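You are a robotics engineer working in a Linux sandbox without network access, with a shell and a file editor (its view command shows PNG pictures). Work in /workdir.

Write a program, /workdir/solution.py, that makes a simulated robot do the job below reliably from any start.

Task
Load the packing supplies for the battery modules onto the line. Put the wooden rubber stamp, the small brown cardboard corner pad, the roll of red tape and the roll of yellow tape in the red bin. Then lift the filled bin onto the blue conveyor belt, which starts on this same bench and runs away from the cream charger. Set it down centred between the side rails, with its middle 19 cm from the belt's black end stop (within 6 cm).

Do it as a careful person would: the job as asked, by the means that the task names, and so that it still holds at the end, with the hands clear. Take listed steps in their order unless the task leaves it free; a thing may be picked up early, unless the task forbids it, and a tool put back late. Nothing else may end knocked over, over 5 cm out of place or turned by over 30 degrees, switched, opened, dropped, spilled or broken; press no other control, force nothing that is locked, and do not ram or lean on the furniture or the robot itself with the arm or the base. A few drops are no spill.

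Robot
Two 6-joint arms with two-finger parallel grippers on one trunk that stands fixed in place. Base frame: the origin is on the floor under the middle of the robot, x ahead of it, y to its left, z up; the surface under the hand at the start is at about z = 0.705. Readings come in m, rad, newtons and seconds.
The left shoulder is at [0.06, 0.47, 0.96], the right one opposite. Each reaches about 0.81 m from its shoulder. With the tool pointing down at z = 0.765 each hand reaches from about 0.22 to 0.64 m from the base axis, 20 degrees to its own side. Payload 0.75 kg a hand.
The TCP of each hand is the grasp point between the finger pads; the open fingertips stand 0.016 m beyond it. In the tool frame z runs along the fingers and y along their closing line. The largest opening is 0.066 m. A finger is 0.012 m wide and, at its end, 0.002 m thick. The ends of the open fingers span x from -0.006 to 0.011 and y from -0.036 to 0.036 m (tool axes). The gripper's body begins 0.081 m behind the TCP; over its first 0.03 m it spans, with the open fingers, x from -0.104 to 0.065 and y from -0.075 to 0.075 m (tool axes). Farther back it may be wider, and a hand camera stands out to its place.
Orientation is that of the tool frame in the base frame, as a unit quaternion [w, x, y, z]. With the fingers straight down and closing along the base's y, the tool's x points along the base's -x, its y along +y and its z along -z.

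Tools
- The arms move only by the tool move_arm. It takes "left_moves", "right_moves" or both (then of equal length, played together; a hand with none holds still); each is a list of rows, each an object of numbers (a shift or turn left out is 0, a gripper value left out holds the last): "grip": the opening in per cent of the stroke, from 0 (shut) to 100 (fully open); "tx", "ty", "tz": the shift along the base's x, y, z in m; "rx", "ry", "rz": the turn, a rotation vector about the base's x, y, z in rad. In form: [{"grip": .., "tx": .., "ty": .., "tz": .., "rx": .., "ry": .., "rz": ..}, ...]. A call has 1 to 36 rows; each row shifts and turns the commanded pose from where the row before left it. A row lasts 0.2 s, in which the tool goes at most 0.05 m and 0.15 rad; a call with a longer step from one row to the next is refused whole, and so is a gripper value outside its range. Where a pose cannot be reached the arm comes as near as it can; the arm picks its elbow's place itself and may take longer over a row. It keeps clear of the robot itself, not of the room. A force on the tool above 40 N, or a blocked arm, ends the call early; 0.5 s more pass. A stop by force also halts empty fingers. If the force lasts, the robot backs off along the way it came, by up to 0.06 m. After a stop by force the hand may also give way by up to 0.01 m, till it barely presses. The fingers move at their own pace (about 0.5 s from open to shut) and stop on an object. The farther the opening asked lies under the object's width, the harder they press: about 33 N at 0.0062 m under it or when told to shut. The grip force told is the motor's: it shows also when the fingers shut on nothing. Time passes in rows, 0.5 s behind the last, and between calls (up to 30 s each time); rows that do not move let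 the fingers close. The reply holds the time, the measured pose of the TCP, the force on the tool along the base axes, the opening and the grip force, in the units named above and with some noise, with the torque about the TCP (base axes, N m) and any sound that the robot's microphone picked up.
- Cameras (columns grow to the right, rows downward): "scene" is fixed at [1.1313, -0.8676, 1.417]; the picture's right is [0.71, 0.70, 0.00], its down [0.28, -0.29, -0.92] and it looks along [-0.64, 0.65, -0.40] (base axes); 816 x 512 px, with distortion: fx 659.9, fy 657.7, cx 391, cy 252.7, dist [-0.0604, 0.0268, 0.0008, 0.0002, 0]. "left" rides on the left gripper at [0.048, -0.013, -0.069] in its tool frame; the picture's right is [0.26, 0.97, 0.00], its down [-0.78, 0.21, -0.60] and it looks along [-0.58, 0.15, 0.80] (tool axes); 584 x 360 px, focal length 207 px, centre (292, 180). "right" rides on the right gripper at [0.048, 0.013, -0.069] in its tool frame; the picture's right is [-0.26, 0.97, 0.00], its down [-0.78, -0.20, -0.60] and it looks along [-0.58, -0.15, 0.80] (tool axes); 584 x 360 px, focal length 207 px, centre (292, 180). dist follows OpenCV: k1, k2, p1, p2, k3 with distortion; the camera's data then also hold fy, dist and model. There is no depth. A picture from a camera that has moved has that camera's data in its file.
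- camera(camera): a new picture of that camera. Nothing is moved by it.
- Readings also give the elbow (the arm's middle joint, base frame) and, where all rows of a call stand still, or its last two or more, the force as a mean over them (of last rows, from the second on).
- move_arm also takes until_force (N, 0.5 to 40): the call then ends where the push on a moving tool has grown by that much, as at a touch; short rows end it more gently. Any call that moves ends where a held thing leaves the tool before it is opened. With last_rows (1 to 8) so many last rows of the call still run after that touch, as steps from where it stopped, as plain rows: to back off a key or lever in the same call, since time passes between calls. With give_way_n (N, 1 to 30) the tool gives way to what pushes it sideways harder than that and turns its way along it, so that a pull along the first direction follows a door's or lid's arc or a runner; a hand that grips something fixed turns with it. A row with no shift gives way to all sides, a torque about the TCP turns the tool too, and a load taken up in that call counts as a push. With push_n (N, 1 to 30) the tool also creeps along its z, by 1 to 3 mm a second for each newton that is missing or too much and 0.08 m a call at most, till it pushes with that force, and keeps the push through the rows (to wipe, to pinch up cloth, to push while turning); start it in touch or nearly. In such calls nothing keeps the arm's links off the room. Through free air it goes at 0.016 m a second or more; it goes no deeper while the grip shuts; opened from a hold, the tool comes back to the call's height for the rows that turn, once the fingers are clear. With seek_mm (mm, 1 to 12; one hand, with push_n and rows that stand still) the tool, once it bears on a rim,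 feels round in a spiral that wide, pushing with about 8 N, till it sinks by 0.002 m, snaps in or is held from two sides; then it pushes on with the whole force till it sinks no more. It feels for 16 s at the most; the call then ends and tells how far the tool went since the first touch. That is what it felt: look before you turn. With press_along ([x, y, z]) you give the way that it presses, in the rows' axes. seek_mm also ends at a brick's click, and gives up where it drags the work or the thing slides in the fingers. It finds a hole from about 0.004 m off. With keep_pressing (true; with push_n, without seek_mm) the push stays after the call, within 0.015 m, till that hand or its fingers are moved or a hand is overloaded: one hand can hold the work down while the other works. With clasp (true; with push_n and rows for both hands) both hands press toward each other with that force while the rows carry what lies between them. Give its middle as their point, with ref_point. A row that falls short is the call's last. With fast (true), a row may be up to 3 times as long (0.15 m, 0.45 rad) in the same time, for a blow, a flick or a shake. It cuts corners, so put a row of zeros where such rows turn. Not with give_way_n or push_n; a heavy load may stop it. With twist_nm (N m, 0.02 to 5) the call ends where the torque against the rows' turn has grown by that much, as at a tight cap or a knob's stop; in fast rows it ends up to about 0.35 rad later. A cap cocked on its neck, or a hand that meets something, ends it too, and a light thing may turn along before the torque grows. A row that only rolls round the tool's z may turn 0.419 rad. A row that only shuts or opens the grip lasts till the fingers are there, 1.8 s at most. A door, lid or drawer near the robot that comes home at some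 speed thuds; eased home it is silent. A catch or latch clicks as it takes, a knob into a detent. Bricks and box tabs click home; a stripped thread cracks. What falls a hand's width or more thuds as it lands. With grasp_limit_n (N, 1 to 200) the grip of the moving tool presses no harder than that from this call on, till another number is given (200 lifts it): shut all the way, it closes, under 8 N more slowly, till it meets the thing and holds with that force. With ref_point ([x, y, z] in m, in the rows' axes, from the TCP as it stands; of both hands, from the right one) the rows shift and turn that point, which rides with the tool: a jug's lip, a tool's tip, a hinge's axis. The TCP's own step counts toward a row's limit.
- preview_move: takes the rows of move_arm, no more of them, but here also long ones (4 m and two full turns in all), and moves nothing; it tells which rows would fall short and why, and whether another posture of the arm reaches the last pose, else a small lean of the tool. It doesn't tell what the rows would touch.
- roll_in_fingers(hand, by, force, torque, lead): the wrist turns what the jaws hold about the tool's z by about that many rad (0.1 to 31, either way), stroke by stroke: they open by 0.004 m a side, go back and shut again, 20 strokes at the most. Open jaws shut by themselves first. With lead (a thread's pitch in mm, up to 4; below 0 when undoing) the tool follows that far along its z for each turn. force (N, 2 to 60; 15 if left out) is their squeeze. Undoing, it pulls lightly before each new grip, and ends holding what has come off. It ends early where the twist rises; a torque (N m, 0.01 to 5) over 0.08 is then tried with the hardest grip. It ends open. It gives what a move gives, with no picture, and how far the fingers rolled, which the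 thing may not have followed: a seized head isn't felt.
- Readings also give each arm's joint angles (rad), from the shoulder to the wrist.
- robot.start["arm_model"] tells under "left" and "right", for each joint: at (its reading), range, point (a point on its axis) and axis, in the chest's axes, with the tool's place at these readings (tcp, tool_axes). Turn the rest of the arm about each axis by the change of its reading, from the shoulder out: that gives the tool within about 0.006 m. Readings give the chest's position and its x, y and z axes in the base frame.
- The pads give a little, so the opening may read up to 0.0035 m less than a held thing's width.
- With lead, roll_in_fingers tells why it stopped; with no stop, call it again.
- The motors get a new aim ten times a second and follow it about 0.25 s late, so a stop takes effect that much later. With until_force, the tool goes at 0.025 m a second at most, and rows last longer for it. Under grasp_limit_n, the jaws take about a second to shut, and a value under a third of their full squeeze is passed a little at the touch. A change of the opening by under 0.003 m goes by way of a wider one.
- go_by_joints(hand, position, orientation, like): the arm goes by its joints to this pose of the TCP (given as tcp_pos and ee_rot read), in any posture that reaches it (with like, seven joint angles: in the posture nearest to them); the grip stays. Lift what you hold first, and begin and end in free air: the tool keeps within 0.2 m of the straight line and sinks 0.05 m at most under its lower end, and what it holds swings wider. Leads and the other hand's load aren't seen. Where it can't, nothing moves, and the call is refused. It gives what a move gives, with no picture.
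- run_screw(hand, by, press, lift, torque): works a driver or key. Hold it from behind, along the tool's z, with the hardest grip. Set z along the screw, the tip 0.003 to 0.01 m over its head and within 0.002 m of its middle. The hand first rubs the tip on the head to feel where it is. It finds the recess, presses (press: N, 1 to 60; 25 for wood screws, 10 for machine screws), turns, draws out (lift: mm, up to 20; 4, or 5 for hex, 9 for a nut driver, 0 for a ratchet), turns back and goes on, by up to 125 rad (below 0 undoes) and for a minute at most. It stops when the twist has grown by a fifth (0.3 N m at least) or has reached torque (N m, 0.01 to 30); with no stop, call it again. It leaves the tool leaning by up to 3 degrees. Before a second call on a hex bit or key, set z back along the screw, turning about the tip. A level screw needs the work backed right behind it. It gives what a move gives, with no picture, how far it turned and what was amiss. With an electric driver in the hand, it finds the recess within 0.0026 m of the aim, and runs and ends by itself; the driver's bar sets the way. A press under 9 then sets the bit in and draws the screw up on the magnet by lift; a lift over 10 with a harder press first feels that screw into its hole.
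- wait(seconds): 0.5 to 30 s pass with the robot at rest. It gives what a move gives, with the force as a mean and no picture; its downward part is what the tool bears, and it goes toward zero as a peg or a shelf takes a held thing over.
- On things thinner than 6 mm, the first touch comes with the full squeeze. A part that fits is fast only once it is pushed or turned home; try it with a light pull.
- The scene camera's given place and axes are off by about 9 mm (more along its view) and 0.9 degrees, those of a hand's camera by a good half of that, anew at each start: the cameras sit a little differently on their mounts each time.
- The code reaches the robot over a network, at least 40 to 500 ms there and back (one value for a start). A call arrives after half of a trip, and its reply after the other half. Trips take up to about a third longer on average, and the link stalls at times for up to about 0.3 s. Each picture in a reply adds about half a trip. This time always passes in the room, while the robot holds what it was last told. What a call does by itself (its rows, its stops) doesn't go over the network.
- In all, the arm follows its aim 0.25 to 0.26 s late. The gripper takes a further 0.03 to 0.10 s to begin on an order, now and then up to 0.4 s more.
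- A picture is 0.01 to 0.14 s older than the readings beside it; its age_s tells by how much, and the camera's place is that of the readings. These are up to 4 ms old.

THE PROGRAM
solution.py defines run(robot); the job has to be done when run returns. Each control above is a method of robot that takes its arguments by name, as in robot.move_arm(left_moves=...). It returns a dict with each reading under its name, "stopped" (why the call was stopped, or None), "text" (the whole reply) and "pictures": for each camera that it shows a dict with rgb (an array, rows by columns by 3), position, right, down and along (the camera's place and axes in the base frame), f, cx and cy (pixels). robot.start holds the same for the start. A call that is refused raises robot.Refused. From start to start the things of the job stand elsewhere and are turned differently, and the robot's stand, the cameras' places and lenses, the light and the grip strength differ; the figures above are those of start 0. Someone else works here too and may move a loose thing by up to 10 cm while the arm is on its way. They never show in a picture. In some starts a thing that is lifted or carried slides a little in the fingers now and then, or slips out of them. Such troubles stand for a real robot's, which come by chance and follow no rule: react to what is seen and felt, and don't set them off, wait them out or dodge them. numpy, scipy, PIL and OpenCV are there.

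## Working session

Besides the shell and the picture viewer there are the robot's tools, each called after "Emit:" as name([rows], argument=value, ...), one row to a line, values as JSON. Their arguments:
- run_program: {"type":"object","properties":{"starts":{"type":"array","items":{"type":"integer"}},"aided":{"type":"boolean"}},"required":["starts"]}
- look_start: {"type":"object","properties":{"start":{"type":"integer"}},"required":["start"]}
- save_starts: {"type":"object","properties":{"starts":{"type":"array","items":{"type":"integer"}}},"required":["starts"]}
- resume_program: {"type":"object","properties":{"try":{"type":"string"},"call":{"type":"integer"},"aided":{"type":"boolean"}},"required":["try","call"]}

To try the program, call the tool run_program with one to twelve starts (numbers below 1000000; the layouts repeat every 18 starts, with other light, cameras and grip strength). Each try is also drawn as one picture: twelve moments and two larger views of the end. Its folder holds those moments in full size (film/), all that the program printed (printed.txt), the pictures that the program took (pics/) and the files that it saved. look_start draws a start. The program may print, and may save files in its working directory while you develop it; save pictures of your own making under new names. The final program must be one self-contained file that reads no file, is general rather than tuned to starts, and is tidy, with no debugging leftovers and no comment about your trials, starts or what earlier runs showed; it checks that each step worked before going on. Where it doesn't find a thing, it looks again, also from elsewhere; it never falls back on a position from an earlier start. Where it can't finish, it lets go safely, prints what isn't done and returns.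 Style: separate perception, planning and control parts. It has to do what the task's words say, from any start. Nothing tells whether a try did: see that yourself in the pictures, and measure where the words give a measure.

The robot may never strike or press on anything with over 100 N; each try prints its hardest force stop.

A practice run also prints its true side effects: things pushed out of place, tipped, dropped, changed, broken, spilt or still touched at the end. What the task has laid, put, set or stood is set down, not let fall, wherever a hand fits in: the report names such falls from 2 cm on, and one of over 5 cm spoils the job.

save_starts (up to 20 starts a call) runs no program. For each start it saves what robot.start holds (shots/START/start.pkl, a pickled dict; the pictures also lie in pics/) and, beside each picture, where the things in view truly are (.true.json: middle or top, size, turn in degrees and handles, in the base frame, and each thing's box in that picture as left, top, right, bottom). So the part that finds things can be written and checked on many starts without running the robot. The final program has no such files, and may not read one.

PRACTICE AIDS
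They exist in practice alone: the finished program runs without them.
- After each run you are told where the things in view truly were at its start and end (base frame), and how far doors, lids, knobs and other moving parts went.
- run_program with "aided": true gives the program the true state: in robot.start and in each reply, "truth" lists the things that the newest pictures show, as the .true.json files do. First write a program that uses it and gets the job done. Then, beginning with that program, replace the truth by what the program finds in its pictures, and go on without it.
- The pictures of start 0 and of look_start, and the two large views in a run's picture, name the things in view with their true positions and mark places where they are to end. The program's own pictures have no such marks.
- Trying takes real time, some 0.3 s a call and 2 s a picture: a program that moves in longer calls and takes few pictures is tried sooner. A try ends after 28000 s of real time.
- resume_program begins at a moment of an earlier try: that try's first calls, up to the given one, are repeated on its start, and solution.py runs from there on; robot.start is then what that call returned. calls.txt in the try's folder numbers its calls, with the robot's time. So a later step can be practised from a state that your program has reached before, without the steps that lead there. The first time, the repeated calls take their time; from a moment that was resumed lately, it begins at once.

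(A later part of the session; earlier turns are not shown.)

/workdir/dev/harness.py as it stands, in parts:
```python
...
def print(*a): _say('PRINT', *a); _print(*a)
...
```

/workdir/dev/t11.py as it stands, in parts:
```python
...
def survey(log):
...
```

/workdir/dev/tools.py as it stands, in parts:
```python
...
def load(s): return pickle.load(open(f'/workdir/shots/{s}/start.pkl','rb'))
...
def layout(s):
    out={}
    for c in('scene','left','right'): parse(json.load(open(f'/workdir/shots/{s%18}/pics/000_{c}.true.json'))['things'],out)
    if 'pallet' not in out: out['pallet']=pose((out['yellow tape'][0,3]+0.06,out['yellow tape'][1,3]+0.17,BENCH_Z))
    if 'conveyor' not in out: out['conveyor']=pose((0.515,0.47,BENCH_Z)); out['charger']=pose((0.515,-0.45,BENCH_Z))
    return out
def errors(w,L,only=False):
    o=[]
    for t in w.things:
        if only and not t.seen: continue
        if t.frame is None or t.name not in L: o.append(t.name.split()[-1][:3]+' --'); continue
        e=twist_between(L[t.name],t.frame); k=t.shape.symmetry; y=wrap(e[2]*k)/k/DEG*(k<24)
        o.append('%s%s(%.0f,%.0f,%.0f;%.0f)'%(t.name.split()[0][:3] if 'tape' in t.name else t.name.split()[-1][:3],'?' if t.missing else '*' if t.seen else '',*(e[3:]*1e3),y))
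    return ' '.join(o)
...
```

```bash
cd /workdir/dev; cat parts/d_planning.py
```

```text
# ======================================================================================
# Planning
# ======================================================================================

YAW_COUNT = 24
YAWS = np.arange(YAW_COUNT) * 2 * np.pi / YAW_COUNT
HANDOVER_COST, SLIDE_COST = 3.0, 3.0
# The fingers may graze a fixture to get at a thing, but the hand must not bear on the bin as it sets a thing down.
WANTED_GAP, SETTING_GAP, GRAZING_GAP = 0.014, 0.002, -0.0025
TRAVEL_GAP, HIGHEST_CROSSING = 0.025, 1.1
SIGHT_ASIDE = 0.032

# How far ahead of the robot the bin is best filled: both hands reach into it there.
LOADING_X = 0.49
# Where each supply goes best in the bin, along the base's x and y from its middle.
PACKING = {"rubber stamp": (-0.105, -0.045), "corner pad": (0.055, 0.0),
           "red tape": (-0.075, 0.04), "yellow tape": (-0.02, -0.03)}

Plan = namedtuple("Plan", "hand grip cost shift", defaults=(None,))
Plan.__doc__ = "The hand for a thing, the tool's pose in the thing's frame, the cost, and any slide of the thing."


def tool_pose(settings):
    """Tool poses from x, y, z, yaw, sideways lean, and tilt about the closing line."""
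    settings = np.asarray(settings, float)
    turn = Rotation.from_euler("ZXY", settings[..., 3:].reshape(-1, 3)).as_rotvec()
    return pose(settings[..., :3], turn.reshape(settings[..., 3:].shape)) @ FINGERS_DOWN


def posture(hand, tools):
    """The wrist's distance from the shoulder, its bend, the forearm's roll and the tool's spin."""
    pointing, closing = tools[..., :3, 2], tools[..., :3, 1]
    reach = origin(tools) - WRIST_LENGTH * pointing - hand.chain.shoulder
    distance, sideways = norm(reach, axis=-1), unit(np.cross(Z, reach))
    stretch = np.minimum(distance / ARM_LENGTH, 1)[..., None]
    forearm = unit(reach) * stretch + np.cross(sideways, unit(reach)) * np.sqrt(1 - stretch ** 2)
    hinge = unit(np.cross(forearm, pointing))
    bend, roll = np.arccos(np.clip([dot(forearm, pointing), dot(hinge, sideways)], -1, 1))
    return distance, bend, roll, np.arctan2(dot(np.cross(closing, hinge), pointing), dot(hinge, closing))


def settings_of(hand, tool):
    """The inverse of tool_pose, with the yaw counted the way that the wrist can turn."""
    yaw, lean, tilt = Rotation.from_matrix((tool @ FINGERS_DOWN)[:3, :3]).as_euler("ZXY")
    reach = origin(tool) - hand.chain.shoulder
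    rough_yaw = np.arctan2(reach[1], reach[0]) + posture(hand, tool)[3]
    return np.r_[origin(tool), rough_yaw + wrap(yaw - rough_yaw), lean, tilt]


def excess(value, start, scale):
    """A cost that begins at start, is 1 a scale farther, and has no end beyond one scale and a half."""
    over = np.maximum((value - start) / scale, 0)
    return np.where(over > 1.5, np.inf, over ** 2)


def strain(hand, tools, with_spin=True):
    """How near the arm is to its limits."""
    distance, bend, roll, spin = posture(hand, tools)
    cost = (excess(distance, 0.545, 0.02) + excess(bend, 27 * DEG, -10 * DEG) + excess(bend, 105 * DEG, 10 * DEG)
            + excess(roll, 60 * DEG, 25 * DEG))
    return cost + excess(abs(spin), 140 * DEG, 15 * DEG) + 0.05 * spin ** 2 if with_spin else cost


def within_reach(hand, tools):
    """The poses, tilted about the TCP by the least that lets the arm reach them."""
    tilts = np.array(sorted(steps(40 * DEG, DEG), key=abs))
    position = origin(tools)[:, None]
    tilted = turned_about(position, unit(np.cross(Z, position - hand.chain.shoulder)) * tilts[:, None]) @ tools[:, None]
    return tilted[np.arange(len(tools)), np.isfinite(strain(hand, tilted, with_spin=False)).argmax(1)]


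def detour(hand, tools):
    """A small cost that settles near ties in favour of the pose that the hand is at."""
    turn = norm(tools[..., :3, :3] - hand.tool[:3, :3], axis=(-2, -1))
    return np.minimum(0.5, turn + 10 * norm((origin(tools) - origin(hand.tool))[..., :2], axis=-1))


def crowding(gap, wanted=WANTED_GAP, least=GRAZING_GAP):
    return np.where(gap < least, np.inf, 4 * excess(gap, wanted, (GRAZING_GAP - wanted) / 1.5))


class Room:
    """The free distance from any point to what stands about. Each piece counts from its top down to the bench."""
    LOW, FAR, CELL, CAP = np.array([0.1, -0.72, BENCH_Z]), (0.95, 0.82), 0.003, 0.04

    def __init__(self, world, *leave_out):
        pieces = [ROBOT_BASE] + [piece for thing in world.placed(*leave_out) for piece in thing.pieces()]
        ceiling = np.vstack(pieces)[:, 2].max() + self.CAP + self.CELL
        axes = [np.arange(low, high, self.CELL) for low, high in zip(self.LOW, (*self.FAR, ceiling))]
        self.field = np.empty([len(axis) for axis in axes], np.float16)
        self.field[:] = np.minimum(axes[2] - BENCH_Z, self.CAP)
        for piece in pieces:
            low, high = (np.clip((bound - self.LOW) / self.CELL, 0, None).astype(int)
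                         for bound in (piece.min(0) - self.CAP, piece.max(0) + self.CAP + self.CELL))
            part = slice(low[0], high[0]), slice(low[1], high[1]), slice(0, high[2])
            xs, ys, zs = (axis[cut] for axis, cut in zip(axes, part))
            beside = footprint_distance(piece, np.stack(np.meshgrid(xs, ys, indexing="ij"), -1))[..., None]
            above = zs - piece[:, 2].max()
            distance = np.where(above > 0, np.hypot(np.maximum(beside, 0), above), beside)
            self.field[part] = np.minimum(self.field[part], distance)

    def clearance(self, frames, points, floor=-np.inf):
        """The least free distance of the points at each of the frames; a floor under them does not count."""
        floor = np.broadcast_to(floor, frames.shape[:-2]).reshape(-1, 1)
        flat, gaps = frames.reshape(-1, 4, 4), [np.empty(0)]
        for i in range(0, len(flat), 2000):
            moved = transform(flat[i:i + 2000], points)
            moved[..., 2] = np.maximum(moved[..., 2], floor[i:i + 2000] + WANTED_GAP)
            cells = ((moved - self.LOW) / self.CELL + 0.5).astype(int)
            index = np.ravel_multi_index(np.moveaxis(cells, -1, 0), self.field.shape, mode="clip")
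            gaps.append(self.field.ravel()[index].min(1))
        return np.concatenate(gaps).reshape(frames.shape[:-2])


def handling(hand, room, frames, grips, opening, least_gap=GRAZING_GAP):
    """The cost of having the open hand at each grip on a thing that stands at each of the frames."""
    skin, costs = gripper_shape(hand.sign, opening).skin, [np.empty((0, len(grips)))]
    flat = frames.reshape(-1, 4, 4)
    for i in range(0, len(flat), 200):
        tools = flat[i:i + 200, None] @ grips
        cost = strain(hand, tools)
        able = np.isfinite(cost)
        cost[able] += crowding(room.clearance(tools[able], skin, flat[i + able.nonzero()[0], 2, 3]), least=least_gap)
        costs.append(cost)
    return np.vstack(costs).reshape(frames.shape[:-2] + (len(grips),))


# ---- The supplies

def grips_on(shape):
    """The tool poses, in a supply's frame, at which it may be taken, and how awkward each is."""
    handle = shape.handle
    point, yaw, lean, tilt, shift = combinations(
        range(len(handle.points)), handle.yaws, steps(handle.max_lean, 8 * DEG), steps(40 * DEG, 10 * DEG),
        steps(handle.slack, 0.003)).T
    points = np.array(handle.points)[point.astype(int)]
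    lift = np.outer(0.35 * handle.opening * abs(np.sin(lean)), Z)
    to_tcp = pose(np.outer(shift, Y) - (PAD_MIDDLE_X, 0, FINGER_REACH - handle.depth))
    awkwardness = squares(tilt / (30 * DEG), lean / (9 * DEG), shift / 0.004, points[:, 0] / 0.025)
    return tool_pose(np.c_[points + lift, yaw, lean, tilt]) @ to_tcp, awkwardness


def slots_in_bin(world, item):
    """Places for the item in the bin's frame, on its floor or on a flat thing in it, and how unwelcome each is."""
    piles = [origin(inv(world.bin.frame) @ other.frame) + other.shape.height * Z
             for other in world.riding_on(world.bin)[1:] if other is not item and other.shape.is_flat]
    places = np.vstack([combinations(steps(0.06, 0.012), steps(0.12, 0.012), [BIN_FLOOR]), *piles])
    offsets = places @ world.bin.frame[:2, :3].T
    unwelcome = norm(offsets - PACKING[item.name], axis=1) / 0.03 + 6 * (places[:, 2] > 2 * BIN_FLOOR)
    for other in world.supplies:
        if other is not item and not world.is_in_bin(other):
            overlap = item.shape.radius + other.shape.radius - norm(offsets - PACKING[other.name], axis=1)
            unwelcome += np.maximum(overlap, 0) / 0.02
    return places, unwelcome


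def handover_spots(world):
    """Places on the pallet's boards, in its frame, that both hands may reach."""
    xs = np.add.outer(np.mean(PALLET_BOARDS, axis=1), steps(0.03, 0.015)).ravel()
    places = combinations(xs, steps(0.16, 0.02), [PALLET_HEIGHT])
    positions = transform(world.pallet.frame, places)
    usable = footprint_distance(np.vstack(world.bin.pieces()), positions) > 0.03
    for hand in world.hands.values():
        usable &= norm((positions - hand.chain.shoulder)[:, :2], axis=1) < 0.71
    return places[usable]


class Transfer:
    """The ways of bringing one supply into the bin: directly, or by a spot where the other hand takes it over."""

    def __init__(self, world, item):
        self.world, self.item, shape = world, item, item.shape
        slots, unwelcome = slots_in_bin(world, item)
        self.slots, self.spots = (level_pose(places[:, None], YAWS) for places in (slots, handover_spots(world)))
        self.grips, awkwardness = grips_on(shape)
        room = Room(world, item)
        setting = {hand: self._setting_costs(hand, room, self.grips) for hand in world.hands.values()}
        onward = np.full(self.spots.shape[:2], np.inf)
        for costs in setting.values():
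            finish = awkwardness + (costs[:len(slots)] + unwelcome[:, None, None]).min((0, 1))
            onward = np.minimum(onward, (costs[len(slots):] + finish).min(-1))
        onward = np.tile(onward.reshape(-1, shape.symmetry, YAW_COUNT // shape.symmetry).min(1), shape.symmetry)
        self.rest_costs = np.vstack([np.outer(unwelcome, np.ones(YAW_COUNT)), onward + HANDOVER_COST])
        self.grip_costs = {hand: awkwardness + (costs + self.rest_costs[..., None]).min((0, 1))
                           for hand, costs in setting.items()}

    def _rests(self):
        return np.vstack([self.world.bin.frame @ self.slots, self.world.pallet.frame @ self.spots])

    def _setting_costs(self, hand, room, grips):
        """The cost of setting the item down, by place, yaw and grip."""
        rests, shape = self._rests(), self.item.shape
        crowded = crowding(room.clearance(rests, shape.skin, rests[..., 2, 3]))
        costs, fits = np.repeat(crowded[..., None], len(grips), -1), np.isfinite(crowded)
        costs[fits] += handling(hand, room, rests[fits], grips, shape.handle.opening, SETTING_GAP)
        return costs

    def _taking_costs(self, hand, room, frames):
        """All grips on the item, and the cost of each with the item at each of the frames."""
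        shape = self.item.shape
        grips = (level_pose((0, 0, 0), YAWS[::YAW_COUNT // shape.symmetry])[:, None] @ self.grips).reshape(-1, 4, 4)
        afterwards = np.tile(self.grip_costs[hand], shape.symmetry)
        return grips, handling(hand, room, frames, grips, shape.handle.opening) + afterwards

    def pick(self):
        """The best hand and grip for the item as it stands now."""
        room, plans = Room(self.world, self.item), []
        for hand in self.grip_costs:
            grips, costs = self._taking_costs(hand, room, self.item.frame)
            costs += detour(hand, self.item.frame @ grips)
            plans.append(Plan(hand, grips[costs.argmin()], costs.min()))
        return min(plans, key=lambda plan: plan.cost)

    def slide(self):
        """The best way of sliding the item, under the shut fingertips, to where the fingers fit round it."""
        world, item, room = self.world, self.item, Room(self.world, self.item)
        shifts = combinations(steps(0.24, 0.02), steps(0.08, 0.01), [0])
        ways = pose(np.linspace(0, shifts, 17, axis=1)) @ item.frame
        gaps = room.clearance(ways, item.shape.skin, item.frame[2, 3])
        free = (gaps >= np.minimum(gaps[:, :1], 0.003)).all(1)
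        even = (abs(world.floor_at(origin(ways)[..., :2], item) - item.frame[2, 3]) < 0.008).all(1)
        on_bench = ways[:, -1, 0, 3] - item.shape.radius > world.charger.frame[0, 3] + BENCH_EDGE_X
        usable = free & even & on_bench & (norm(shifts, axis=1) > 0.015)
        shifts, ways = shifts[usable], ways[usable]
        gains = np.min([self._taking_costs(hand, room, ways[:, -1])[1].min(1) for hand in self.grip_costs], axis=0)
        settings = combinations([0], [0], [item.shape.height], YAWS, [0], steps(30 * DEG, 10 * DEG))
        presses, plans = tool_pose(settings) @ pose((-PAD_MIDDLE_X, 0, -FINGER_REACH)), [Plan(None, None, np.inf)]
        for best in np.argsort(gains + norm(shifts, axis=1) / 0.05)[:20]:
            for hand in self.grip_costs:
                costs = handling(hand, room, ways[best], presses, 0.0).max(0) + (settings[:, 5] / (20 * DEG)) ** 2
                costs += SLIDE_COST + gains[best] + norm(shifts[best]) / 0.05 + detour(hand, item.frame @ presses)
                plans.append(Plan(hand, presses[costs.argmin()], costs.min(), shifts[best]))
        return min(plans, key=lambda plan: plan.cost)

    def place(self, hand):
        """The best pose for setting down the item as the hand holds it now, and its cost."""
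        rests, grip = self._rests(), inv(hand.hold)
        costs = self._setting_costs(hand, Room(self.world, self.item), grip[None])[..., 0]
        costs = costs + self.rest_costs + detour(hand, rests @ grip)
        return rests.reshape(-1, 4, 4)[costs.argmin()], costs.min()


# ---- Ways through the air

def between(*stations, pace=0.02):
    """Rows of settings from station to station, at most a pace apart in place and four paces in angle."""
    legs = [np.linspace(a, b, 2 + int(max(norm(b[:3] - a[:3]), norm(b[3:] - a[3:]) / 4) / pace))[1:]
            for a, b in zip(stations, stations[1:])]
    return np.vstack(legs)


def straight_way(hand, goal, pace):
    return within_reach(hand, tool_pose(between(settings_of(hand, hand.tool), settings_of(hand, goal), pace=pace)))


def way_over(world, hand, goal):
    """Up, across and down to the goal. A load crosses at the least height that is clear for it and the hand."""
    room, skin = Room(world, *world.riding_on(hand.held)), gripper_shape(hand.sign, FULL_OPENING).skin
    if hand.held:
        skin = np.vstack([skin, transform(hand.hold, hand.held.shape.skin)])
    start, end = settings_of(hand, hand.tool), settings_of(hand, goal)
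    lowest = (min if hand.held else max)(start[2], end[2])
    for height in np.arange(min(lowest, HIGHEST_CROSSING), HIGHEST_CROSSING + 0.01, 0.01):
        first, last = (np.r_[station[:2], max(height, station[2]), station[3:]] for station in (start, end))
        crossing = within_reach(hand, tool_pose(between(first, first, last, pace=0.01)))
        if room.clearance(crossing, skin).min() > TRAVEL_GAP:
            break
    return within_reach(hand, tool_pose(between(start, first, last, end)))


def over_grip(hand, tool, height):
    """A pose over the grip to look from; lower for a hand so tilted that its camera would lose sight of the place."""
    return within_reach(hand, raised(tool, min(height, SIGHT_ASIDE / max(-tool[2, 0], 0.01)))[None])[0]


def viewpoints(world, thing):
    """Hands and tool poses to look for a thing from: over its last place first, then all over the bench."""
    places = combinations((0.36, 0.52), steps(0.42, 0.21), [1.0])
    if thing.frame is not None:
        last = np.r_[origin(thing.frame)[:2], 1.0]
        places = np.vstack([last, places[np.argsort(norm(places - last, axis=1))]])
    for turn in (0, np.pi / 2):
        for place in places:
            hand = min(world.hands.values(), key=lambda hand: norm(place - hand.chain.shoulder))
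            reach = place - hand.chain.shoulder
            position = hand.chain.shoulder + reach * np.clip(norm(reach), 0.33, 0.52) / norm(reach)
            yield hand, tool_pose([*position, np.arctan2(reach[1], reach[0]) + turn * hand.sign, 0, 0])


# ---- The bin

def bin_goals(world):
    """Where the bin is to stand next: on the pallet while it is filled, then on the belt. Either end may lead."""
    if world.bin_is_full:
        return world.conveyor.frame @ level_pose(BELT_HEIGHT * Z, np.array([0, np.pi]))
    toward_robot = np.clip(world.pallet.frame[0, 3] - LOADING_X, 0.075, 0.135)
    return world.pallet.frame @ level_pose((-toward_robot, 0.115, PALLET_HEIGHT), np.array([-np.pi, np.pi]) / 2)


def bin_is_at_goal(world):
    """Whether the bin stands at one of its goals; on the belt it has to be closer across than along."""
    slack = (0.015, 0.025) if world.bin_is_full else (0.025, 0.025)
    errors = [twist_between(goal, world.bin.frame) for goal in bin_goals(world)]
    return any((abs(error[3:5]) < slack).all() and norm(error[:3]) < 10 * DEG for error in errors)


def bin_grips():
    """Grips on the long walls. They lean outward, as the wall gives way under the load by that much."""
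    side, flip, offset, tilt = combinations((-1, 1), (-1, 1), steps(0.02, 0.02), steps(21 * DEG, 7 * DEG)).T
    position = np.c_[side * BIN_WALL_X, offset, np.full(len(side), BIN_HEIGHT - BIN_GRIP_DEPTH)]
    grips = tool_pose(np.c_[position, flip * np.pi / 2, side * flip * BIN_SAG, tilt])
    return grips, squares(tilt / (18 * DEG), offset / 0.02)


def plan_carry(world, hand, grips, grip_costs):
    """The best of the grips for bringing the bin to one of its goals, its level poses on the way, and the cost."""
    room = Room(world, *world.riding_on(world.bin))
    xy, highest_corner = origin(world.bin.frame)[:2], world.bin.pieces()[-1][:, 2].max() - BIN_FLOOR
    start, floor = np.r_[xy, highest_corner, heading(world.bin.frame)], world.floor_at(xy, world.bin)
    aside_x, aside_y, turned, lift = combinations(
        steps(0.12, 0.03), steps(0.16, 0.04), (0, 0.5, 0.8, 1), (0.025, 0.04, 0.07, 0.11)).T
    options = []
    for goal in bin_goals(world):
        end = np.r_[origin(goal), start[3] + wrap(heading(goal) - start[3])]
        stations = np.tile([start, (start + end) / 2, end], (len(lift), 1, 1))
        stations[:, 1] += np.c_[aside_x, aside_y, 0 * lift, (turned - 0.5) * (end[3] - start[3])]
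        stations[..., 2] = max(floor, end[2]) + lift[:, None]
        samples = np.vstack([np.linspace(stations[:, i], stations[:, i + 1], 12) for i in (0, 1)])
        crowded = crowding(room.clearance(level_pose(samples[..., :3], samples[..., 3]), BIN.skin), TRAVEL_GAP)
        length = norm(np.diff(stations * (1, 1, 1, 0.1), axis=1), axis=-1).sum(1)
        costs = (crowded.max(0) + crowded.mean(0) + lift / 0.025 + length / 0.1)[:, None] + grip_costs
        costs += handling(hand, room, goal, grips, BIN.handle.opening)
        for station in stations.swapaxes(0, 1):
            costs += strain(hand, level_pose(station[:, :3], station[:, 3])[:, None] @ grips) / 2
        ranking = np.argsort(costs, axis=None)[:min(400, np.isfinite(costs).sum())]
        for way, grip in zip(*np.unravel_index(ranking, costs.shape)):
            rows = between(start, *stations[way], end, pace=0.012)
            frames = level_pose(rows[:, :3], rows[:, 3])
            if np.isfinite(strain(hand, frames @ grips[grip])).all():
                options.append((grips[grip], frames, costs[way, grip]))
                break
    return min(options, key=lambda option: option[2], default=(None, None, np.inf))


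def plan_bin_grip(world):
    grips, awkwardness = bin_grips()
    room, plans = Room(world, world.bin), []
    for hand in world.hands.values():
        costs = awkwardness + handling(hand, room, world.bin.frame, grips, BIN.handle.opening)
        costs += detour(hand, world.bin.frame @ grips)
        able = np.isfinite(costs)
        grip, _, cost = plan_carry(world, hand, grips[able], costs[able])
        plans.append(Plan(hand, grip, cost))
    return min(plans, key=lambda plan: plan.cost)
```

```bash
cd /workdir/dev; cat parts/e_control.py parts/f_job.py
```

```text
# ======================================================================================
# Control
# ======================================================================================

class Setback(Exception):
    """A step did not work. The job goes on from what is seen and felt then."""


class Driver:
    """Brings the grippers to true poses against the joints' friction, and feeds readings and pictures to the world."""
    ROW_KEYS = "rx", "ry", "rz", "tx", "ty", "tz"
    SLIDING_PUSH = 3.0

    def __init__(self, robot, world):
        self.robot, self.world, self.reading = robot, world, robot.start
        self.senses = {hand: np.ones(6) for hand in world.hands.values()}
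        self.halted = set()

    def picture(self, name):
        return self.robot.camera(camera=name)["pictures"][name]

    def look(self, hand, focus=None):
        self.world.digest(self.picture(hand.side), hand, focus)

    def overlook(self, focus=None):
        self.world.digest(self.picture("scene"), self.world.scene, focus)

    def measure_carried_bin(self, hand):
        self.world.digest_carried_bin(self.picture("scene"), hand)

    def measure_stray_bin(self, hand):
        self.world.digest_stray_bin([(self.picture("scene"), self.world.scene), (self.picture(hand.side), hand)])

    def play(self, hand, rows, **options):
        for i in range(0, len(rows), 36):
            try:
                self.reading = self.robot.move_arm(**{hand.side + "_moves": rows[i:i + 36]}, **options)
            except self.robot.Refused as refusal:
                raise Setback(f"a move was refused ({refusal})") from refusal
            self.world.read(self.reading)
            if self.reading["stopped"]:
                self.halted.add(hand)
                raise Setback(f"the {hand.side} arm was {self.reading['stopped']}")

    def grip(self, hand, opening):
        self.play(hand, [{"grip": min(100.0, 100 * opening / FULL_OPENING)}])

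    def follow(self, hand, way, **options):
        """Run through the true tool poses, leading each joint by its lag. After a stop the command has no lead."""
        senses, rows = self.senses[hand], []
        angles = farthest = hand.angles + hand.error
        aim = hand.chain.forward(hand.angles)[0] if hand in self.halted else self._aim(hand, angles, hand.tool)
        self.halted.discard(hand)
        for goal in way:
            angles = hand.chain.inverse(goal, angles)
            senses[(angles - farthest) * senses < -0.0008] *= -1
            farthest = np.where((angles - farthest) * senses > 0, angles, farthest)
            last, aim = aim, self._aim(hand, angles, goal)
            twist = twist_between(last, aim)
            count = 1 + int(max(norm(twist[:3]) / 0.14, norm(twist[3:]) / 0.04))
            rows += [dict(zip(self.ROW_KEYS, (twist / count).tolist()))] * count
        self.play(hand, rows, **options)

    def _aim(self, hand, angles, tool):
        """The command under which the joints, coming the way they last went, rest at these true angles."""
        lever = norm((origin(tool) - hand.chain.shoulder)[:2])
        sag = np.array([0, 0.04 * lever, 0.009, 0, 0, 0])
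        friction = 0.9 * np.array([0.003, 0.04 * lever, 0.009, 0.003, 0.005, 0.005])
        return hand.chain.forward(angles - hand.error - sag + friction * self.senses[hand])[0]

    def travel(self, hand, goal):
        way = way_over(self.world, hand, goal)
        self.follow(hand, way)
        if mismatch(hand.tool, way[-1]) > 0.04:
            raise Setback(f"the {hand.side} hand did not get where it was sent")

    def approach(self, hand, goal, tolerance=np.inf):
        """Go slowly and straight to the goal, then correct what is left till it is within the tolerance."""
        goal = within_reach(hand, goal[None])[0]
        self.follow(hand, straight_way(hand, goal, 0.008))
        for _ in range(5):
            if mismatch(hand.tool, goal) > tolerance:
                self.follow(hand, [goal])

    def descend(self, hand, goal):
        """Come down to a pose at or near touch, without pushing on against anything that is in the way."""
        self.approach(hand, goal)
        if 0.002 < mismatch(hand.tool, goal) < 0.008:
            self.follow(hand, [goal])

    def drag(self, hand, shift):
        """Bear down lightly on what lies under the fingertips, and take it along."""
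        way = straight_way(hand, pose(shift) @ hand.tool, 0.008)
        self.follow(hand, [hand.tool] * 4 + list(way), push_n=self.SLIDING_PUSH, press_along=[0, 0, -1])

    def rise(self, hand, height):
        self.follow(hand, straight_way(hand, raised(hand.tool, height), 0.01))


# ======================================================================================
# The job
# ======================================================================================

# Tool settings from which each hand's camera overlooks its side of the bench.
LOOKOUTS = {"left": [(0.36, 0.16, 1.05, -20 * DEG, 0, 0), (0.5, 0.38, 1.03, -90 * DEG, 0, 0),
                     (0.38, 0.44, 1.03, 0, 0, 0)],
            "right": [(0.33, -0.2, 1.03, 0, 0, 0), (0.42, -0.2, 1.0, 90 * DEG, 0, 0),
                      (0.42, -0.36, 0.98, 90 * DEG, 0, 0), (0.34, -0.42, 0.98, 0, 0, 0)]}
# Tool settings at which an idle hand is out of the way.
PARKED = {"left": (0.38, 0.44, 1.03, 0, 0, 0), "right": (0.23, -0.51, 1.0, -60 * DEG, 0, 0)}
MOST_STEPS, MOST_SETBACKS = 90, 20
HIGH_LOOK, LOW_LOOK = 0.09, 0.035


class Unfinished(Exception):
    """The job cannot be finished."""


class Job:
    """Takes one step at a time, each chosen from the present state of the world."""

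    def __init__(self, robot):
        self.start = robot.start
        self.world = World(robot.start)
        self.driver = Driver(robot, self.world)
        self.surveyed = False

    def do(self):
        setbacks, troubled = 0, False
        for _ in range(MOST_STEPS):
            try:
                if troubled:
                    self.recover()
                troubled = False
                if self.step():
                    return
            except Setback as setback:
                print(f"Setback: {setback}.")
                setbacks, troubled = setbacks + 1, True
                if setbacks > MOST_SETBACKS:
                    raise Unfinished("too many steps did not work") from setback
        raise Unfinished("it took too many steps")

    def step(self):
        """Do the next thing that is to be done; tell whether the whole job is."""
        world = self.world
        busy = [hand for hand in world.hands.values() if hand.held]
        lost = [thing for thing in world.things if thing.missing]
        if not self.surveyed:
            self.survey()
        elif busy and busy[0].held is world.bin:
            self.carry_bin(busy[0])
        elif busy:
            self.put_down(busy[0])
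        elif lost:
            self.search(lost[0])
        elif not bin_is_at_goal(world):
            self.take(world.bin, lambda: plan_bin_grip(world))
        elif not world.bin_is_full:
            self.fetch()
        else:
            return self.confirm()
        return False

    def recover(self):
        """After a setback, write off what has left a hand and lift the empty hands clear."""
        for hand in self.world.hands.values():
            if hand.held and not hand.feels_load:
                fallen = self.world.riding_on(hand.held)
                for thing in fallen:
                    thing.missing = True
                self.release(hand)
                if self.world.bin in fallen:
                    self.driver.measure_stray_bin(hand)
            elif not hand.held and origin(hand.tool)[2] < 0.9:
                self.driver.rise(hand, 0.05)

    def give_up(self, reason):
        """Set down what is held, take the hands away and tell what is left to do."""
        world = self.world
        for _ in range(3):
            with suppress(Setback):
                self.recover()
                for hand in world.hands.values():
                    if hand.held:
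                        self.put_back(hand)
                self.clear_way_for(None)
                break
        undone = [f"the {item.name} is not in the bin"
                  for item in world.supplies if item.missing or not world.is_in_bin(item)]
        undone.append("the filled bin is not in its place on the conveyor")
        print(f"Not finished, as {reason}: {', '.join(undone)}.")

    # ---- Looking

    def survey(self):
        world, driver = self.world, self.driver
        shots = []
        for side, hand in world.hands.items():
            pictures = [self.start["pictures"][side]]
            shots.append((self.start, pictures[0], hand))
            for lookout in LOOKOUTS[side]:
                driver.travel(hand, tool_pose(lookout))
                pictures.append(driver.picture(side))
                shots.append((driver.reading, pictures[-1], hand))
            hand.calibrate(pictures)
        self.clear_way_for(None)
        overview = driver.reading, driver.picture("scene"), world.scene
        for order in ([overview, *shots], [*shots, overview]):
            world.doubt()
            for reading, picture, camera in order:
                world.read(reading)
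                world.digest(picture, camera)
        self.surveyed = True

    def search(self, thing):
        """Look from one place after another. What went out of sight in the bin and is nowhere else is still in it."""
        world, driver = self.world, self.driver
        driver.overlook(thing)
        for hand, tool in viewpoints(world, thing):
            self.clear_way_for(hand)
            driver.travel(hand, tool)
            driver.grip(hand, FULL_OPENING)
            driver.look(hand, thing)
            if thing is world.bin and thing.frame is not None:
                driver.measure_stray_bin(hand)
            if not thing.missing:
                return
        if not world.is_in_bin(thing):
            raise Unfinished(f"the {thing.name} was not found")
        print(f"The {thing.name} cannot be made out in the bin, but it is nowhere else.")
        thing.missing = False

    def inspect(self, hand, thing):
        self.driver.look(hand, thing)
        if not thing.seen:
            thing.refute()
            raise Setback(f"the {thing.name} is not where it was")

    def confirm(self):
        """With the hands clear, look whether the job holds."""
        world, driver = self.world, self.driver
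        self.clear_way_for(None)
        driver.look(world.hands["left"], world.bin)
        driver.overlook(world.bin)
        return world.bin_is_full and bin_is_at_goal(world) and not any(thing.missing for thing in world.things)

    # ---- Taking

    def clear_way_for(self, hand):
        for other in self.world.hands.values():
            parked = tool_pose(PARKED[other.side])
            if other is not hand and mismatch(other.tool, parked) > 0.04:
                self.driver.travel(other, parked)

    def fetch(self):
        """Go for the first supply that can be had. The pad is slid into the open if the fingers do not fit round it."""
        for item in self.world.supplies:
            if not self.world.is_in_bin(item):
                transfer = Transfer(self.world, item)
                cost = transfer.pick().cost
                if item.shape is PAD and transfer.slide().cost < (np.inf if item.wedged else cost):
                    return self.slide(item, transfer.slide)
                if np.isfinite(cost):
                    return self.take(item, transfer.pick)
        raise Unfinished("no hand can get at what is left")

    def drawn_out(self, thing, grip, gap=0.0):
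        """The grip, moved along the thing's upright till the fingers are the gap out of it."""
        return thing.frame @ raised(grip, gap + BIN_GRIP_DEPTH * (thing is self.world.bin))

    def reach(self, thing, choose, opening):
        """Bring a hand close over the thing as choose() advises, which is asked anew after each look from above."""
        driver, shape, looked = self.driver, thing.shape, None
        for _ in range(5):
            plan = choose()
            if not np.isfinite(plan.cost):
                raise Setback(f"no hand can get at the {thing.name}")
            hand = plan.hand
            above = over_grip(hand, self.drawn_out(thing, plan.grip), HIGH_LOOK)
            if hand is looked and mismatch(hand.tool, above) < 0.025:
                break
            self.clear_way_for(hand)
            driver.travel(hand, above)
            driver.grip(hand, opening)
            self.inspect(hand, thing)
            looked = hand
            if thing.shape is not shape:
                raise Setback(f"the {thing.name} lies in another way")
        else:
            raise Setback(f"the {thing.name} does not stay in one place")
        driver.approach(hand, raised(self.drawn_out(thing, plan.grip), LOW_LOOK), 0.004)
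        planned = thing.frame
        self.inspect(hand, thing)
        if mismatch(planned, thing.frame) > 0.015:
            raise Setback(f"the {thing.name} has moved")
        return plan

    def take(self, thing, choose):
        driver = self.driver
        hand, grip, *_ = self.reach(thing, choose, thing.shape.handle.opening)
        thing.wedged = True
        poised = self.drawn_out(thing, grip, 0.022)
        driver.approach(hand, poised, 0.0015)
        if mismatch(hand.tool, poised) > 0.006:
            raise Setback(f"the hand did not get into line with the {thing.name}")
        driver.descend(hand, thing.frame @ grip)
        if mismatch(hand.tool, thing.frame @ grip) > 0.009:
            raise Setback(f"the hand did not get down to the {thing.name}")
        thing.wedged = False
        driver.grip(hand, 0)
        self.world.take(hand, thing)
        self.check_hold(hand)
        thing.refuted.clear()
        driver.rise(hand, 0.02)
        self.check_hold(hand)

    def slide(self, item, choose):
        hand, press, _, shift = self.reach(item, choose, 0.0)
        self.driver.approach(hand, raised(item.frame @ press, 0.005), 0.003)
        item.wedged = False
        self.driver.drag(hand, shift)
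        self.world.move(item, pose(shift) @ item.frame)
        self.driver.rise(hand, HIGH_LOOK)
        self.inspect(hand, item)

    def check_hold(self, hand):
        if not hand.feels_load:
            raise Setback(f"the {hand.held.name} is not in the hand")

    # ---- Setting down

    def put_down(self, hand):
        world, driver, item = self.world, self.driver, hand.held
        transfer = Transfer(world, item)
        for attempt in range(5):
            rest, cost = transfer.place(hand)
            if not np.isfinite(cost):
                self.put_back(hand)
                raise Setback(f"there is no place to put the {item.name}")
            in_bin = footprint_distance(np.vstack(world.bin.pieces()), origin(rest)) < 0
            height = BIN_HEIGHT + TRAVEL_GAP if in_bin else 0.05
            above = within_reach(hand, raised(rest @ inv(hand.hold), height)[None])[0]
            if attempt and mismatch(hand.tool, above) < 0.02 and not world.bin.missing:
                break
            driver.travel(hand, above)
            self.check_hold(hand)
            driver.overlook(world.bin)
            driver.look(hand)
        else:
            self.put_back(hand)
            raise Setback(f"the place for the {item.name} does not stay put")
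        self.set_down(hand, rest)
        self.inspect(hand, item)

    def carry_bin(self, hand):
        """Carry the bin low and level, measuring again and again how it hangs in the hand."""
        world, driver = self.world, self.driver
        driver.measure_carried_bin(hand)
        _, way, cost = plan_carry(world, hand, inv(hand.hold)[None], 0)
        if not np.isfinite(cost):
            self.put_back(hand)
            raise Setback("there is no way for the bin as it is held")
        aloft = way[:np.flatnonzero(norm(origin(way - way[-1])[:, :2], axis=1) < 1e-6)[0] + 1]
        if slope(world.bin.frame) > 8 * DEG:
            driver.approach(hand, way[0] @ inv(hand.hold))
        for stretch in np.array_split(aloft, 1 + len(aloft) // 12):
            driver.follow(hand, stretch @ inv(hand.hold))
            self.check_hold(hand)
            driver.measure_carried_bin(hand)
        driver.look(hand)
        driver.approach(hand, raised(way[-1], 0.02) @ inv(hand.hold), 0.004)
        driver.measure_carried_bin(hand)
        self.set_down(hand, min(bin_goals(world), key=lambda goal: mismatch(goal, way[-1])))
        driver.overlook(world.bin)
        driver.look(hand, world.bin)

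    def put_back(self, hand):
        self.driver.travel(hand, raised(hand.taken_from, 0.03) @ inv(hand.hold))
        self.set_down(hand, hand.taken_from)

    def set_down(self, hand, rest):
        """Lower the held thing till it stands, and let go. A stop just short of the place means that it stands."""
        goal = rest @ inv(hand.hold)
        try:
            self.driver.approach(hand, raised(goal, 0.015), 0.003)
            self.driver.descend(hand, raised(goal, -0.002))
        except Setback:
            if mismatch(hand.tool, goal) > 0.02:
                raise
        self.check_hold(hand)
        self.release(hand)

    def release(self, hand):
        self.driver.grip(hand, hand.held.shape.handle.opening)
        self.world.let_go(hand)
        self.driver.rise(hand, HIGH_LOOK)


def run(robot):
    job = Job(robot)
    try:
        job.do()
    except Unfinished as reason:
        job.give_up(reason)
```

```bash
cd /workdir/dev; cat t11.py; echo ------; cat tools.py; echo ------; cat harness.py; echo -----; cat brief.py; echo ----; cat build.py
```

```text
from tools import *
import core, copy
def binshape(x0,x1,y0,y1,xi=0.078,yi=0.133,front=0.063,H=0.12):
    side=lambda s: np.vstack([rectangle((s*xi,s*x0),(-y0,y0),0),rectangle((s*xi,s*x1),(-y0,y1),H)])
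    return Shape(body=[side(-1),side(1),np.vstack([rectangle((-x0,x0),(yi,y0),0),rectangle((-x1,x1),(yi,y1),H)]),box((-x0,x0),(-y0,-yi),(0,front)),box((-x0,x0),(-y0,y0),(0,0.004))],cue='red',step=0.008,probes=BIN.probes,handle=BIN.handle)
V={'old':BIN,'taper':binshape(.083,.085,.137,.139),'wide':binshape(.085,.085,.138,.14),'tap2':binshape(.081,.085,.136,.14)}
def survey(log):
    st=log[0][2]; w=World(st); shots=[]; pics={s:[st['pictures'][s]] for s in w.hands}; rd=st; seen=set()
    for i,(n,k,r) in enumerate(log[1:],1):
        if n=='move_arm': rd=r
        else:
            c=k['camera']
            if c=='scene': break
            if c not in seen: shots.append((st,pics[c][0],w.hands[c])); seen.add(c)
            pics[c].append(r['pictures'][c]); shots.append((rd,r['pictures'][c],w.hands[c]))
    for s,h in w.hands.items(): h.calibrate(pics[s])
    ov=rd,r['pictures']['scene'],w.scene
    for order in([ov,*shots],[*shots,ov]):
        w.doubt()
        for a,b,c in order: w.read(a); w.digest(b,c)
    return w,i
def rel(w,L):
    e=twist_between(w.pallet.frame@inv(L['pallet'])@L['red bin'],w.bin.frame); R=L['red bin'][:3,:3]
    return np.r_[R.T@e[3:]*1e3,e[2]/DEG]
if __name__=='__main__':
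  out={k:[] for k in V}
  for run,s in((7,0),(7,5),(8,2),(8,3),(8,8),(8,9)):
    log=pickle.load(open(f'/workdir/runs/{run:03d}_start{s}/log.pkl','rb')); L=layout(s)
    for name,sh in V.items():
        core.BIN=sh; w,i=survey(log); row=[rel(w,L)]
        for n,k,r in log[i+1:]:
            if n=='move_arm': w.read(r)
            elif len(row)<3: c=k['camera']; w.digest(r['pictures'][c],w.hands[c],w.bin); row.append(rel(w,L))
            else: break
        print(s,name,*[np.round(x,1) for x in row],flush=True); out[name].append(row)
  for k,v in out.items(): print(k,np.sqrt((np.array(v)**2).mean(0)).round(1).tolist())
------
import pickle, json, time, sys, numpy as np, cv2
import core
from core import *
np.set_printoptions(suppress=True,precision=3,linewidth=180)
def load(s): return pickle.load(open(f'/workdir/shots/{s}/start.pkl','rb'))
def parse(T,out=None):
    out={} if out is None else out
    tapes=[]
    for t in T:
        n=t['name']
        if 'loading' in n: out['conveyor']=pose((*t['top'][:2],BENCH_Z)); out['charger']=pose((t['top'][0],t['top'][1]-0.92,BENCH_Z))
        if 'centre' not in t or 'size' not in t: continue
        F=level_pose(np.r_[t['centre'][:2],t['foot_top_z'][0]],np.radians(t['yaw']-(90 if 'pallet' in n else 0)))
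        k='pallet' if 'pallet' in n else 'red bin' if 'bin' in n else 'rubber stamp' if 'stamp' in n else 'corner pad' if 'pad' in n else ('yellow tape' if F[2,3]>0.75 else 'red tape') if 'tape' in n else None
        if k: out[k]=F
    return out
def layout(s):
    out={}
    for c in('scene','left','right'): parse(json.load(open(f'/workdir/shots/{s%18}/pics/000_{c}.true.json'))['things'],out)
    if 'pallet' not in out: out['pallet']=pose((out['yellow tape'][0,3]+0.06,out['yellow tape'][1,3]+0.17,BENCH_Z))
    if 'conveyor' not in out: out['conveyor']=pose((0.515,0.47,BENCH_Z)); out['charger']=pose((0.515,-0.45,BENCH_Z))
    return out
def errors(w,L,only=False):
    o=[]
    for t in w.things:
        if only and not t.seen: continue
        if t.frame is None or t.name not in L: o.append(t.name.split()[-1][:3]+' --'); continue
        e=twist_between(L[t.name],t.frame); k=t.shape.symmetry; y=wrap(e[2]*k)/k/DEG*(k<24)
        o.append('%s%s(%.0f,%.0f,%.0f;%.0f)'%(t.name.split()[0][:3] if 'tape' in t.name else t.name.split()[-1][:3],'?' if t.missing else '*' if t.seen else '',*(e[3:]*1e3),y))
    return ' '.join(o)
def draw(w,pic,cam,scale=1.5,robot=False):
    v=View(pic,cam); im=cv2.resize(pic['rgb'],None,fx=scale,fy=scale,interpolation=cv2.INTER_CUBIC)
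    for t in w.placed()+(w._robot if robot else []):
        e=v.outline(t,w._screens())[0] if t.shape.cue or len(t.shape.marks) else None
        if e is None:
            P=transform(t.frame,t.shape.creases[:,0]); q=v.project(P); q=q[v.holds(q)]; ok=np.ones(len(q),int)*2
        elif len(e.points): q=e.pixels; ok=v.match(e,3)[1]
        else: continue
        for p,o in zip(q,ok): cv2.circle(im,tuple(np.round(((p+.5)*scale-.5)*8).astype(int)),9,[(255,0,255),(0,255,0),(0,200,255)][int(o)],-1,shift=3)
    return im
def sheet(ims,cols,name='/workdir/dev/z.png'):
    h,w=max(i.shape[0] for i in ims),max(i.shape[1] for i in ims); ims=[np.pad(i,((0,h-i.shape[0]),(0,w-i.shape[1]),(0,0))) for i in ims]
    ims+=[0*ims[0]]*(-len(ims)%cols); cv2.imwrite(name,np.vstack([np.hstack(ims[i:i+cols]) for i in range(0,len(ims),cols)])[...,::-1])

def restore(log,st):
    w=World(log[0][2])
    for t in w.things: k,t.frame,t.missing=st['things'][t.name]; t.shape=t.forms[k]
    w.scene.frame=st['scene']; w.estimator.covariance=st['cov'].astype(float)
    for s,h in w.hands.items():
        h.bias.angles,h.drift.angles,h.mount,h.white,h.hold,held,h.angles,h.opening=st['hands'][s]; h.angles_at_look=h.angles
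        h.held=next((t for t in w.things if t.name==held),None)
    w._robot=[p for h in w.hands.values() for p in h.parts()]
    return w
def run_data(name):
    d='/workdir/runs/'+name; return pickle.load(open(d+'/log.pkl','rb')),pickle.load(open(d+'/snap.pkl','rb'))
def shot(w,log,i):
    c=log[i][1]['camera']; return log[i][2]['pictures'][c],(w.scene if c=='scene' else w.hands[c])
------
import pickle as _pickle, time as _time
_LOG, _TRUE, _TRACE, _print = [], {}, [], print
def _say(*a): _TRACE.append(' '.join(map(str, a)))
def print(*a): _say('PRINT', *a); _print(*a)
def _parse(T, out):
    for t in T:
        n = t['name']
        if 'loading' in n: out['conveyor'] = pose((*t['top'][:2], BENCH_Z)); out['charger'] = pose((t['top'][0], t['top'][1] - 0.92, BENCH_Z))
        if 'centre' not in t or 'size' not in t: continue
        F = level_pose(np.r_[t['centre'][:2], t['foot_top_z'][0]], np.radians(t['yaw'] - (90 if 'pallet' in n else 0)))
        k = 'pallet' if 'pallet' in n else 'red bin' if 'bin' in n else 'rubber stamp' if 'stamp' in n else 'corner pad' if 'pad' in n else 'tape' if 'tape' in n else None
        if k == 'tape': out.setdefault('tapes', []).append(F)
        elif k: out[k] = F
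def _errors(w):
    o = []
    for t in w.things:
        F = _TRUE.get(t.name)
        if 'tape' in t.name and t.frame is not None and _TRUE.get('tapes'): F = min(_TRUE['tapes'], key=lambda F: norm(origin(F) - origin(t.frame)))
        nm = t.name.split()[0][:3] if 'tape' in t.name else t.name.split()[-1][:3]
        if t.frame is None or t.missing: o.append(nm + '?')
        elif F is not None and t.seen:
            e = twist_between(F, t.frame); k = t.shape.symmetry
            o.append('%s(%.0f,%.0f,%.0f;%.0f)' % (nm, *(e[3:] * 1e3), wrap(e[2] * k) / k / DEG * (k < 24)))
        elif t.seen: o.append(nm)
    return ' '.join(o)
class _Rob:
    def __init__(s, r): s.r = r; s.start = r.start; s.Refused = r.Refused; _parse(r.start.get('truth', []), _TRUE); _LOG.append(('start', {}, r.start))
    def __getattr__(s, n):
        def f(**k):
            r = getattr(s.r, n)(**k); _LOG.append((n, k, r))
            if r.get('truth'): _TRUE.pop('tapes', None); _parse(r['truth'], _TRUE)
            if r.get('stopped'): _say('   [%d] STOP' % (len(_LOG) - 1), r['text'].replace('\n', ' | ')[:700])
            for line in r['text'].split('\n'):
                if 'sound' in line.lower() or 'heard' in line.lower(): _say('   [%d] %s' % (len(_LOG) - 1, line))
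            return r
        return f
def _wrap(cls, name, after):
    if not hasattr(cls, name): return
    old = getattr(cls, name)
    def new(s, *a, **k):
        r = old(s, *a, **k); after(s, r, *a, **k); return r
    setattr(cls, name, new)
def _v(x, f='%.1f'): return '(' + ','.join(f % v for v in x) + ')'
_wrap(World, 'digest', lambda w, r, pic, cam, focus=None: _say('   [%d] look %s %s: %s' % (len(_LOG) - 1, getattr(cam, 'side', 'scene'), focus.name if focus else '', _errors(w))))
def _moved(tag):
    def f(d, r, hand, goal, *a, **k):
        e = twist_between(goal, hand.tool)
        _say('   [%d] %s %s %s err %s %s F %s' % (len(_LOG) - 1, tag, hand.side, _v(settings_of(hand, goal) / [1, 1, 1, DEG, DEG, DEG], '%.3g'), _v(e[3:] * 1e3), _v(e[:3] / DEG), _v(d.reading[hand.side + '_ft_force'], '%.0f')))
    return f
for _n in ('travel', 'approach', 'descend'): _wrap(Driver, _n, _moved(_n))
_wrap(Driver, 'grip', lambda d, r, hand, o: _say('   [%d] grip %s %.3f -> %.4f %.0f N' % (len(_LOG) - 1, hand.side, o, hand.opening, d.reading[hand.side + '_gripper_force'])))
def _wrap_plan(name):
    old = globals()[name]
    def new(*a, **k):
        t0 = _time.time(); r = old(*a, **k)
        _say('  %s %.0fs' % (name, _time.time() - t0), (r.hand.side, '%.1f' % r.cost) if isinstance(r, Plan) else ''); return r
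    globals()[name] = new
for _n in ('plan_bin_grip',): _wrap_plan(_n)
def _gap(tr, hand, T, F): return 1e3 * Room(tr.world, tr.item).clearance(T, gripper_shape(hand.sign, tr.item.shape.handle.opening).skin, F[2, 3])
_wrap(Transfer, 'pick', lambda tr, r: _say('  pick', tr.item.name, r.hand.side, 'cost %.1f gap %.0f' % (r.cost, _gap(tr, r.hand, tr.item.frame @ r.grip, tr.item.frame)), _v(origin(r.grip) * 1e3, '%.0f')))
_wrap(Transfer, 'place', lambda tr, r, hand: _say('  place', tr.item.name, hand.side, 'cost %.1f gap %.0f' % (r[1], _gap(tr, hand, r[0] @ inv(hand.hold), r[0])), _v(origin(r[0]), '%.3f')))
_wrap(World, 'digest_carried_bin', lambda w, r, pic, hand: _say('      bin in hand', 'tilt', _v(w.bin.frame[:2, 2] / DEG), 'z %.3f' % w.bin.frame[2, 3], 'grip', _v(origin(inv(hand.hold)) * 1e3, '%.0f')))
_wrap(Transfer, 'slide', lambda tr, r: _say('  slide', tr.item.name, r.hand and r.hand.side, 'cost %.1f' % r.cost, r.shift))
_wrap(Driver, 'drag', lambda d, r, hand, shift: _say('   [%d] drag' % (len(_LOG) - 1), hand.side, _v(origin(hand.tool), '%.3f'), d.reading['text'].replace('\n', ' | ')[:300]))
_wrap(World, 'digest_stray_bin', lambda w, r, shots: _say('PRINT stray bin', w.bin.missing, _v(transform(w.bin.frame, 0.06 * Z[None])[0], '%.3f'), 'tilt %.0f' % (slope(w.bin.frame) / DEG), [(t['centre'], t.get('tilt')) for t in _LOG[-1][2].get('truth', []) if 'bin' in t['name'] and 'centre' in t]))
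_SNAP = {}
def _state(w): return dict(things={t.name: (t.forms.index(t.shape), t.frame, t.missing) for t in w.things}, scene=w.scene.frame, cov=w.estimator.covariance.astype('f4'), hands={s: (h.bias.angles, h.drift.angles, h.mount, h.white, h.hold, h.held and h.held.name, h.angles, h.opening) for s, h in w.hands.items()})
_wrap(World, 'digest', lambda w, r, *a: _SNAP.__setitem__(len(_LOG) - 1, _state(w)))
_run = run
def run(robot):
    t0 = _time.time()
    try: _run(_Rob(robot))
    finally:
        _pickle.dump(_LOG, open('log.pkl', 'wb')); _pickle.dump(_SNAP, open('snap.pkl', 'wb')); open('trace.txt', 'w').write('\n'.join(_TRACE) + '\n'); _print('calls', len(_LOG), 'real %.0f s' % (_time.time() - t0), 'cpu %.0f' % _time.process_time())
-----
import sys,re,glob
def brief(d,lvl):
    print('==',d)
    for l in open(d+'/trace.txt'):
        l=l.rstrip()
        if 'PRINT' in l or 'STOP' in l or 'ound' in l or 'heard' in l: print(l[:170])
        elif 'descend' in l:
            e=[float(x) for x in re.search(r'err \((.*?)\)',l).group(1).split(',')]; f=[float(x) for x in re.search(r'F \((.*?)\)',l).group(1).split(',')]
            if max(map(abs,e))>(6 if lvl else 8) or f[2]>24: print(l.strip()[:130])
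        elif lvl and l.startswith(('  pick','  place','  slide')):
            k=l.split('cost')[0]
            last[0],o=(k,l),last[0]
            if o and o[0]!=k: print(o[1])
    if lvl and last[0]: print(last[0][1]); last[0]=None
last=[None]
lvl=int(sys.argv[1])
for a in sys.argv[2:]:
    for d in sorted(glob.glob(f'/workdir/runs/{a}*')): brief(d,lvl)
----
import glob,sys
src=''.join(open(f).read() for f in sorted(glob.glob('/workdir/dev/parts/[a-z]_*.py'))).rstrip()+'\n'
open('/workdir/dev/core.py','w').write(src)
if len(sys.argv)>1:
    open('/workdir/solution.py','w').write(src+''.join('\n\n'+open('/workdir/dev/'+a).read() for a in sys.argv[1:] if a!='clean'))
```

```bash
cd /workdir/dev; export OMP_NUM_THREADS=1; python build.py; cat > t22.py <<'E'
from t11 import *
for s in (33,25,26,27,28,29,30,31,32):
    t0=time.time()
    log=pickle.load(open(f'/workdir/runs/016_start{s}/log.pkl','rb')); L=layout(s)
    w,i=survey(log)
    print(s,errors(w,L),'votes',w._votes_for_turning,'%.0fs'%(time.time()-t0),flush=True)
E
timeout 570 python t22.py
```

```text
33 bin*(2,-5,-2;-1) pal*(4,-9,-2;-0) con*(4,-14,3;-0) cha*(2,-14,1;-0) sta*(2,-9,0;-0) pad*(3,-12,-1;1) red*(-2,-11,0;-0) yel*(3,-10,-0;0) votes -5 20s
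25 bin*(-0,0,1;0) pal*(1,1,-1;0) con*(0,0,2;1) cha*(5,-3,1;0) sta*(1,-2,-0;1) pad*(2,-2,-1;1) red*(3,-4,-0;0) yel*(1,-1,0;-0) votes -5 16s
26 bin*(-1,1,-0;0) pal*(1,2,-3;0) con*(-2,-1,3;0) cha*(9,-3,0;1) sta*(-0,-2,0;-1) pad*(5,-1,-1;1) red*(1,-5,0;-0) yel*(0,-2,0;-0) votes -5 15s
27 bin*(6,-2,-1;-0) pal*(8,-5,-2;0) con*(11,-7,2;-0) cha*(8,-9,1;0) sta*(6,-6,0;-0) pad*(6,-8,-1;-0) red*(6,-7,0;0) yel*(6,-5,-0;-0) votes -5 20s
28 bin*(-0,2,0;1) pal*(3,3,-2;1) con*(1,3,2;1) cha*(10,-2,1;1) sta*(2,-1,-0;0) pad*(5,-1,-1;-0) red*(4,-4,-0;-0) yel*(3,-0,0;-0) votes -5 19s
29 bin*(4,-1,-0;-0) pal*(8,-3,-3;0) con*(2,-7,3;0) cha*(3,-5,1;-0) sta*(3,-4,-0;-1) pad*(4,-4,-1;-1) red*(2,-4,-1;-0) yel*(3,-4,0;0) votes -5 15s
30 bin*(5,5,-1;1) pal*(9,2,-1;1) con*(5,-3,3;1) cha*(17,-3,1;1) sta*(9,-0,-1;2) pad*(14,1,-1;0) red*(10,-4,-1;-0) yel*(10,1,0;0) votes -5 15s
31 bin*(-4,-1,-1;-1) pal*(-10,-6,-2;-3) con*(-4,-2,2;1) cha*(-426,1041,-0;-2) sta*(-10,-5,1;-0) pad*(-15,28,-1;-0) red*(-12,-5,0;-0) yel*(-9,-6,0;-0) votes -5 19s
32 bin*(3,0,1;1) pal*(4,-1,-1;1) con*(-0,0,1;1) cha*(7,-4,1;0) sta*(4,-2,0;-0) pad*(5,-3,-1;1) red*(5,-5,0;0) yel*(4,-2,-0;-0) votes -5 17s
```

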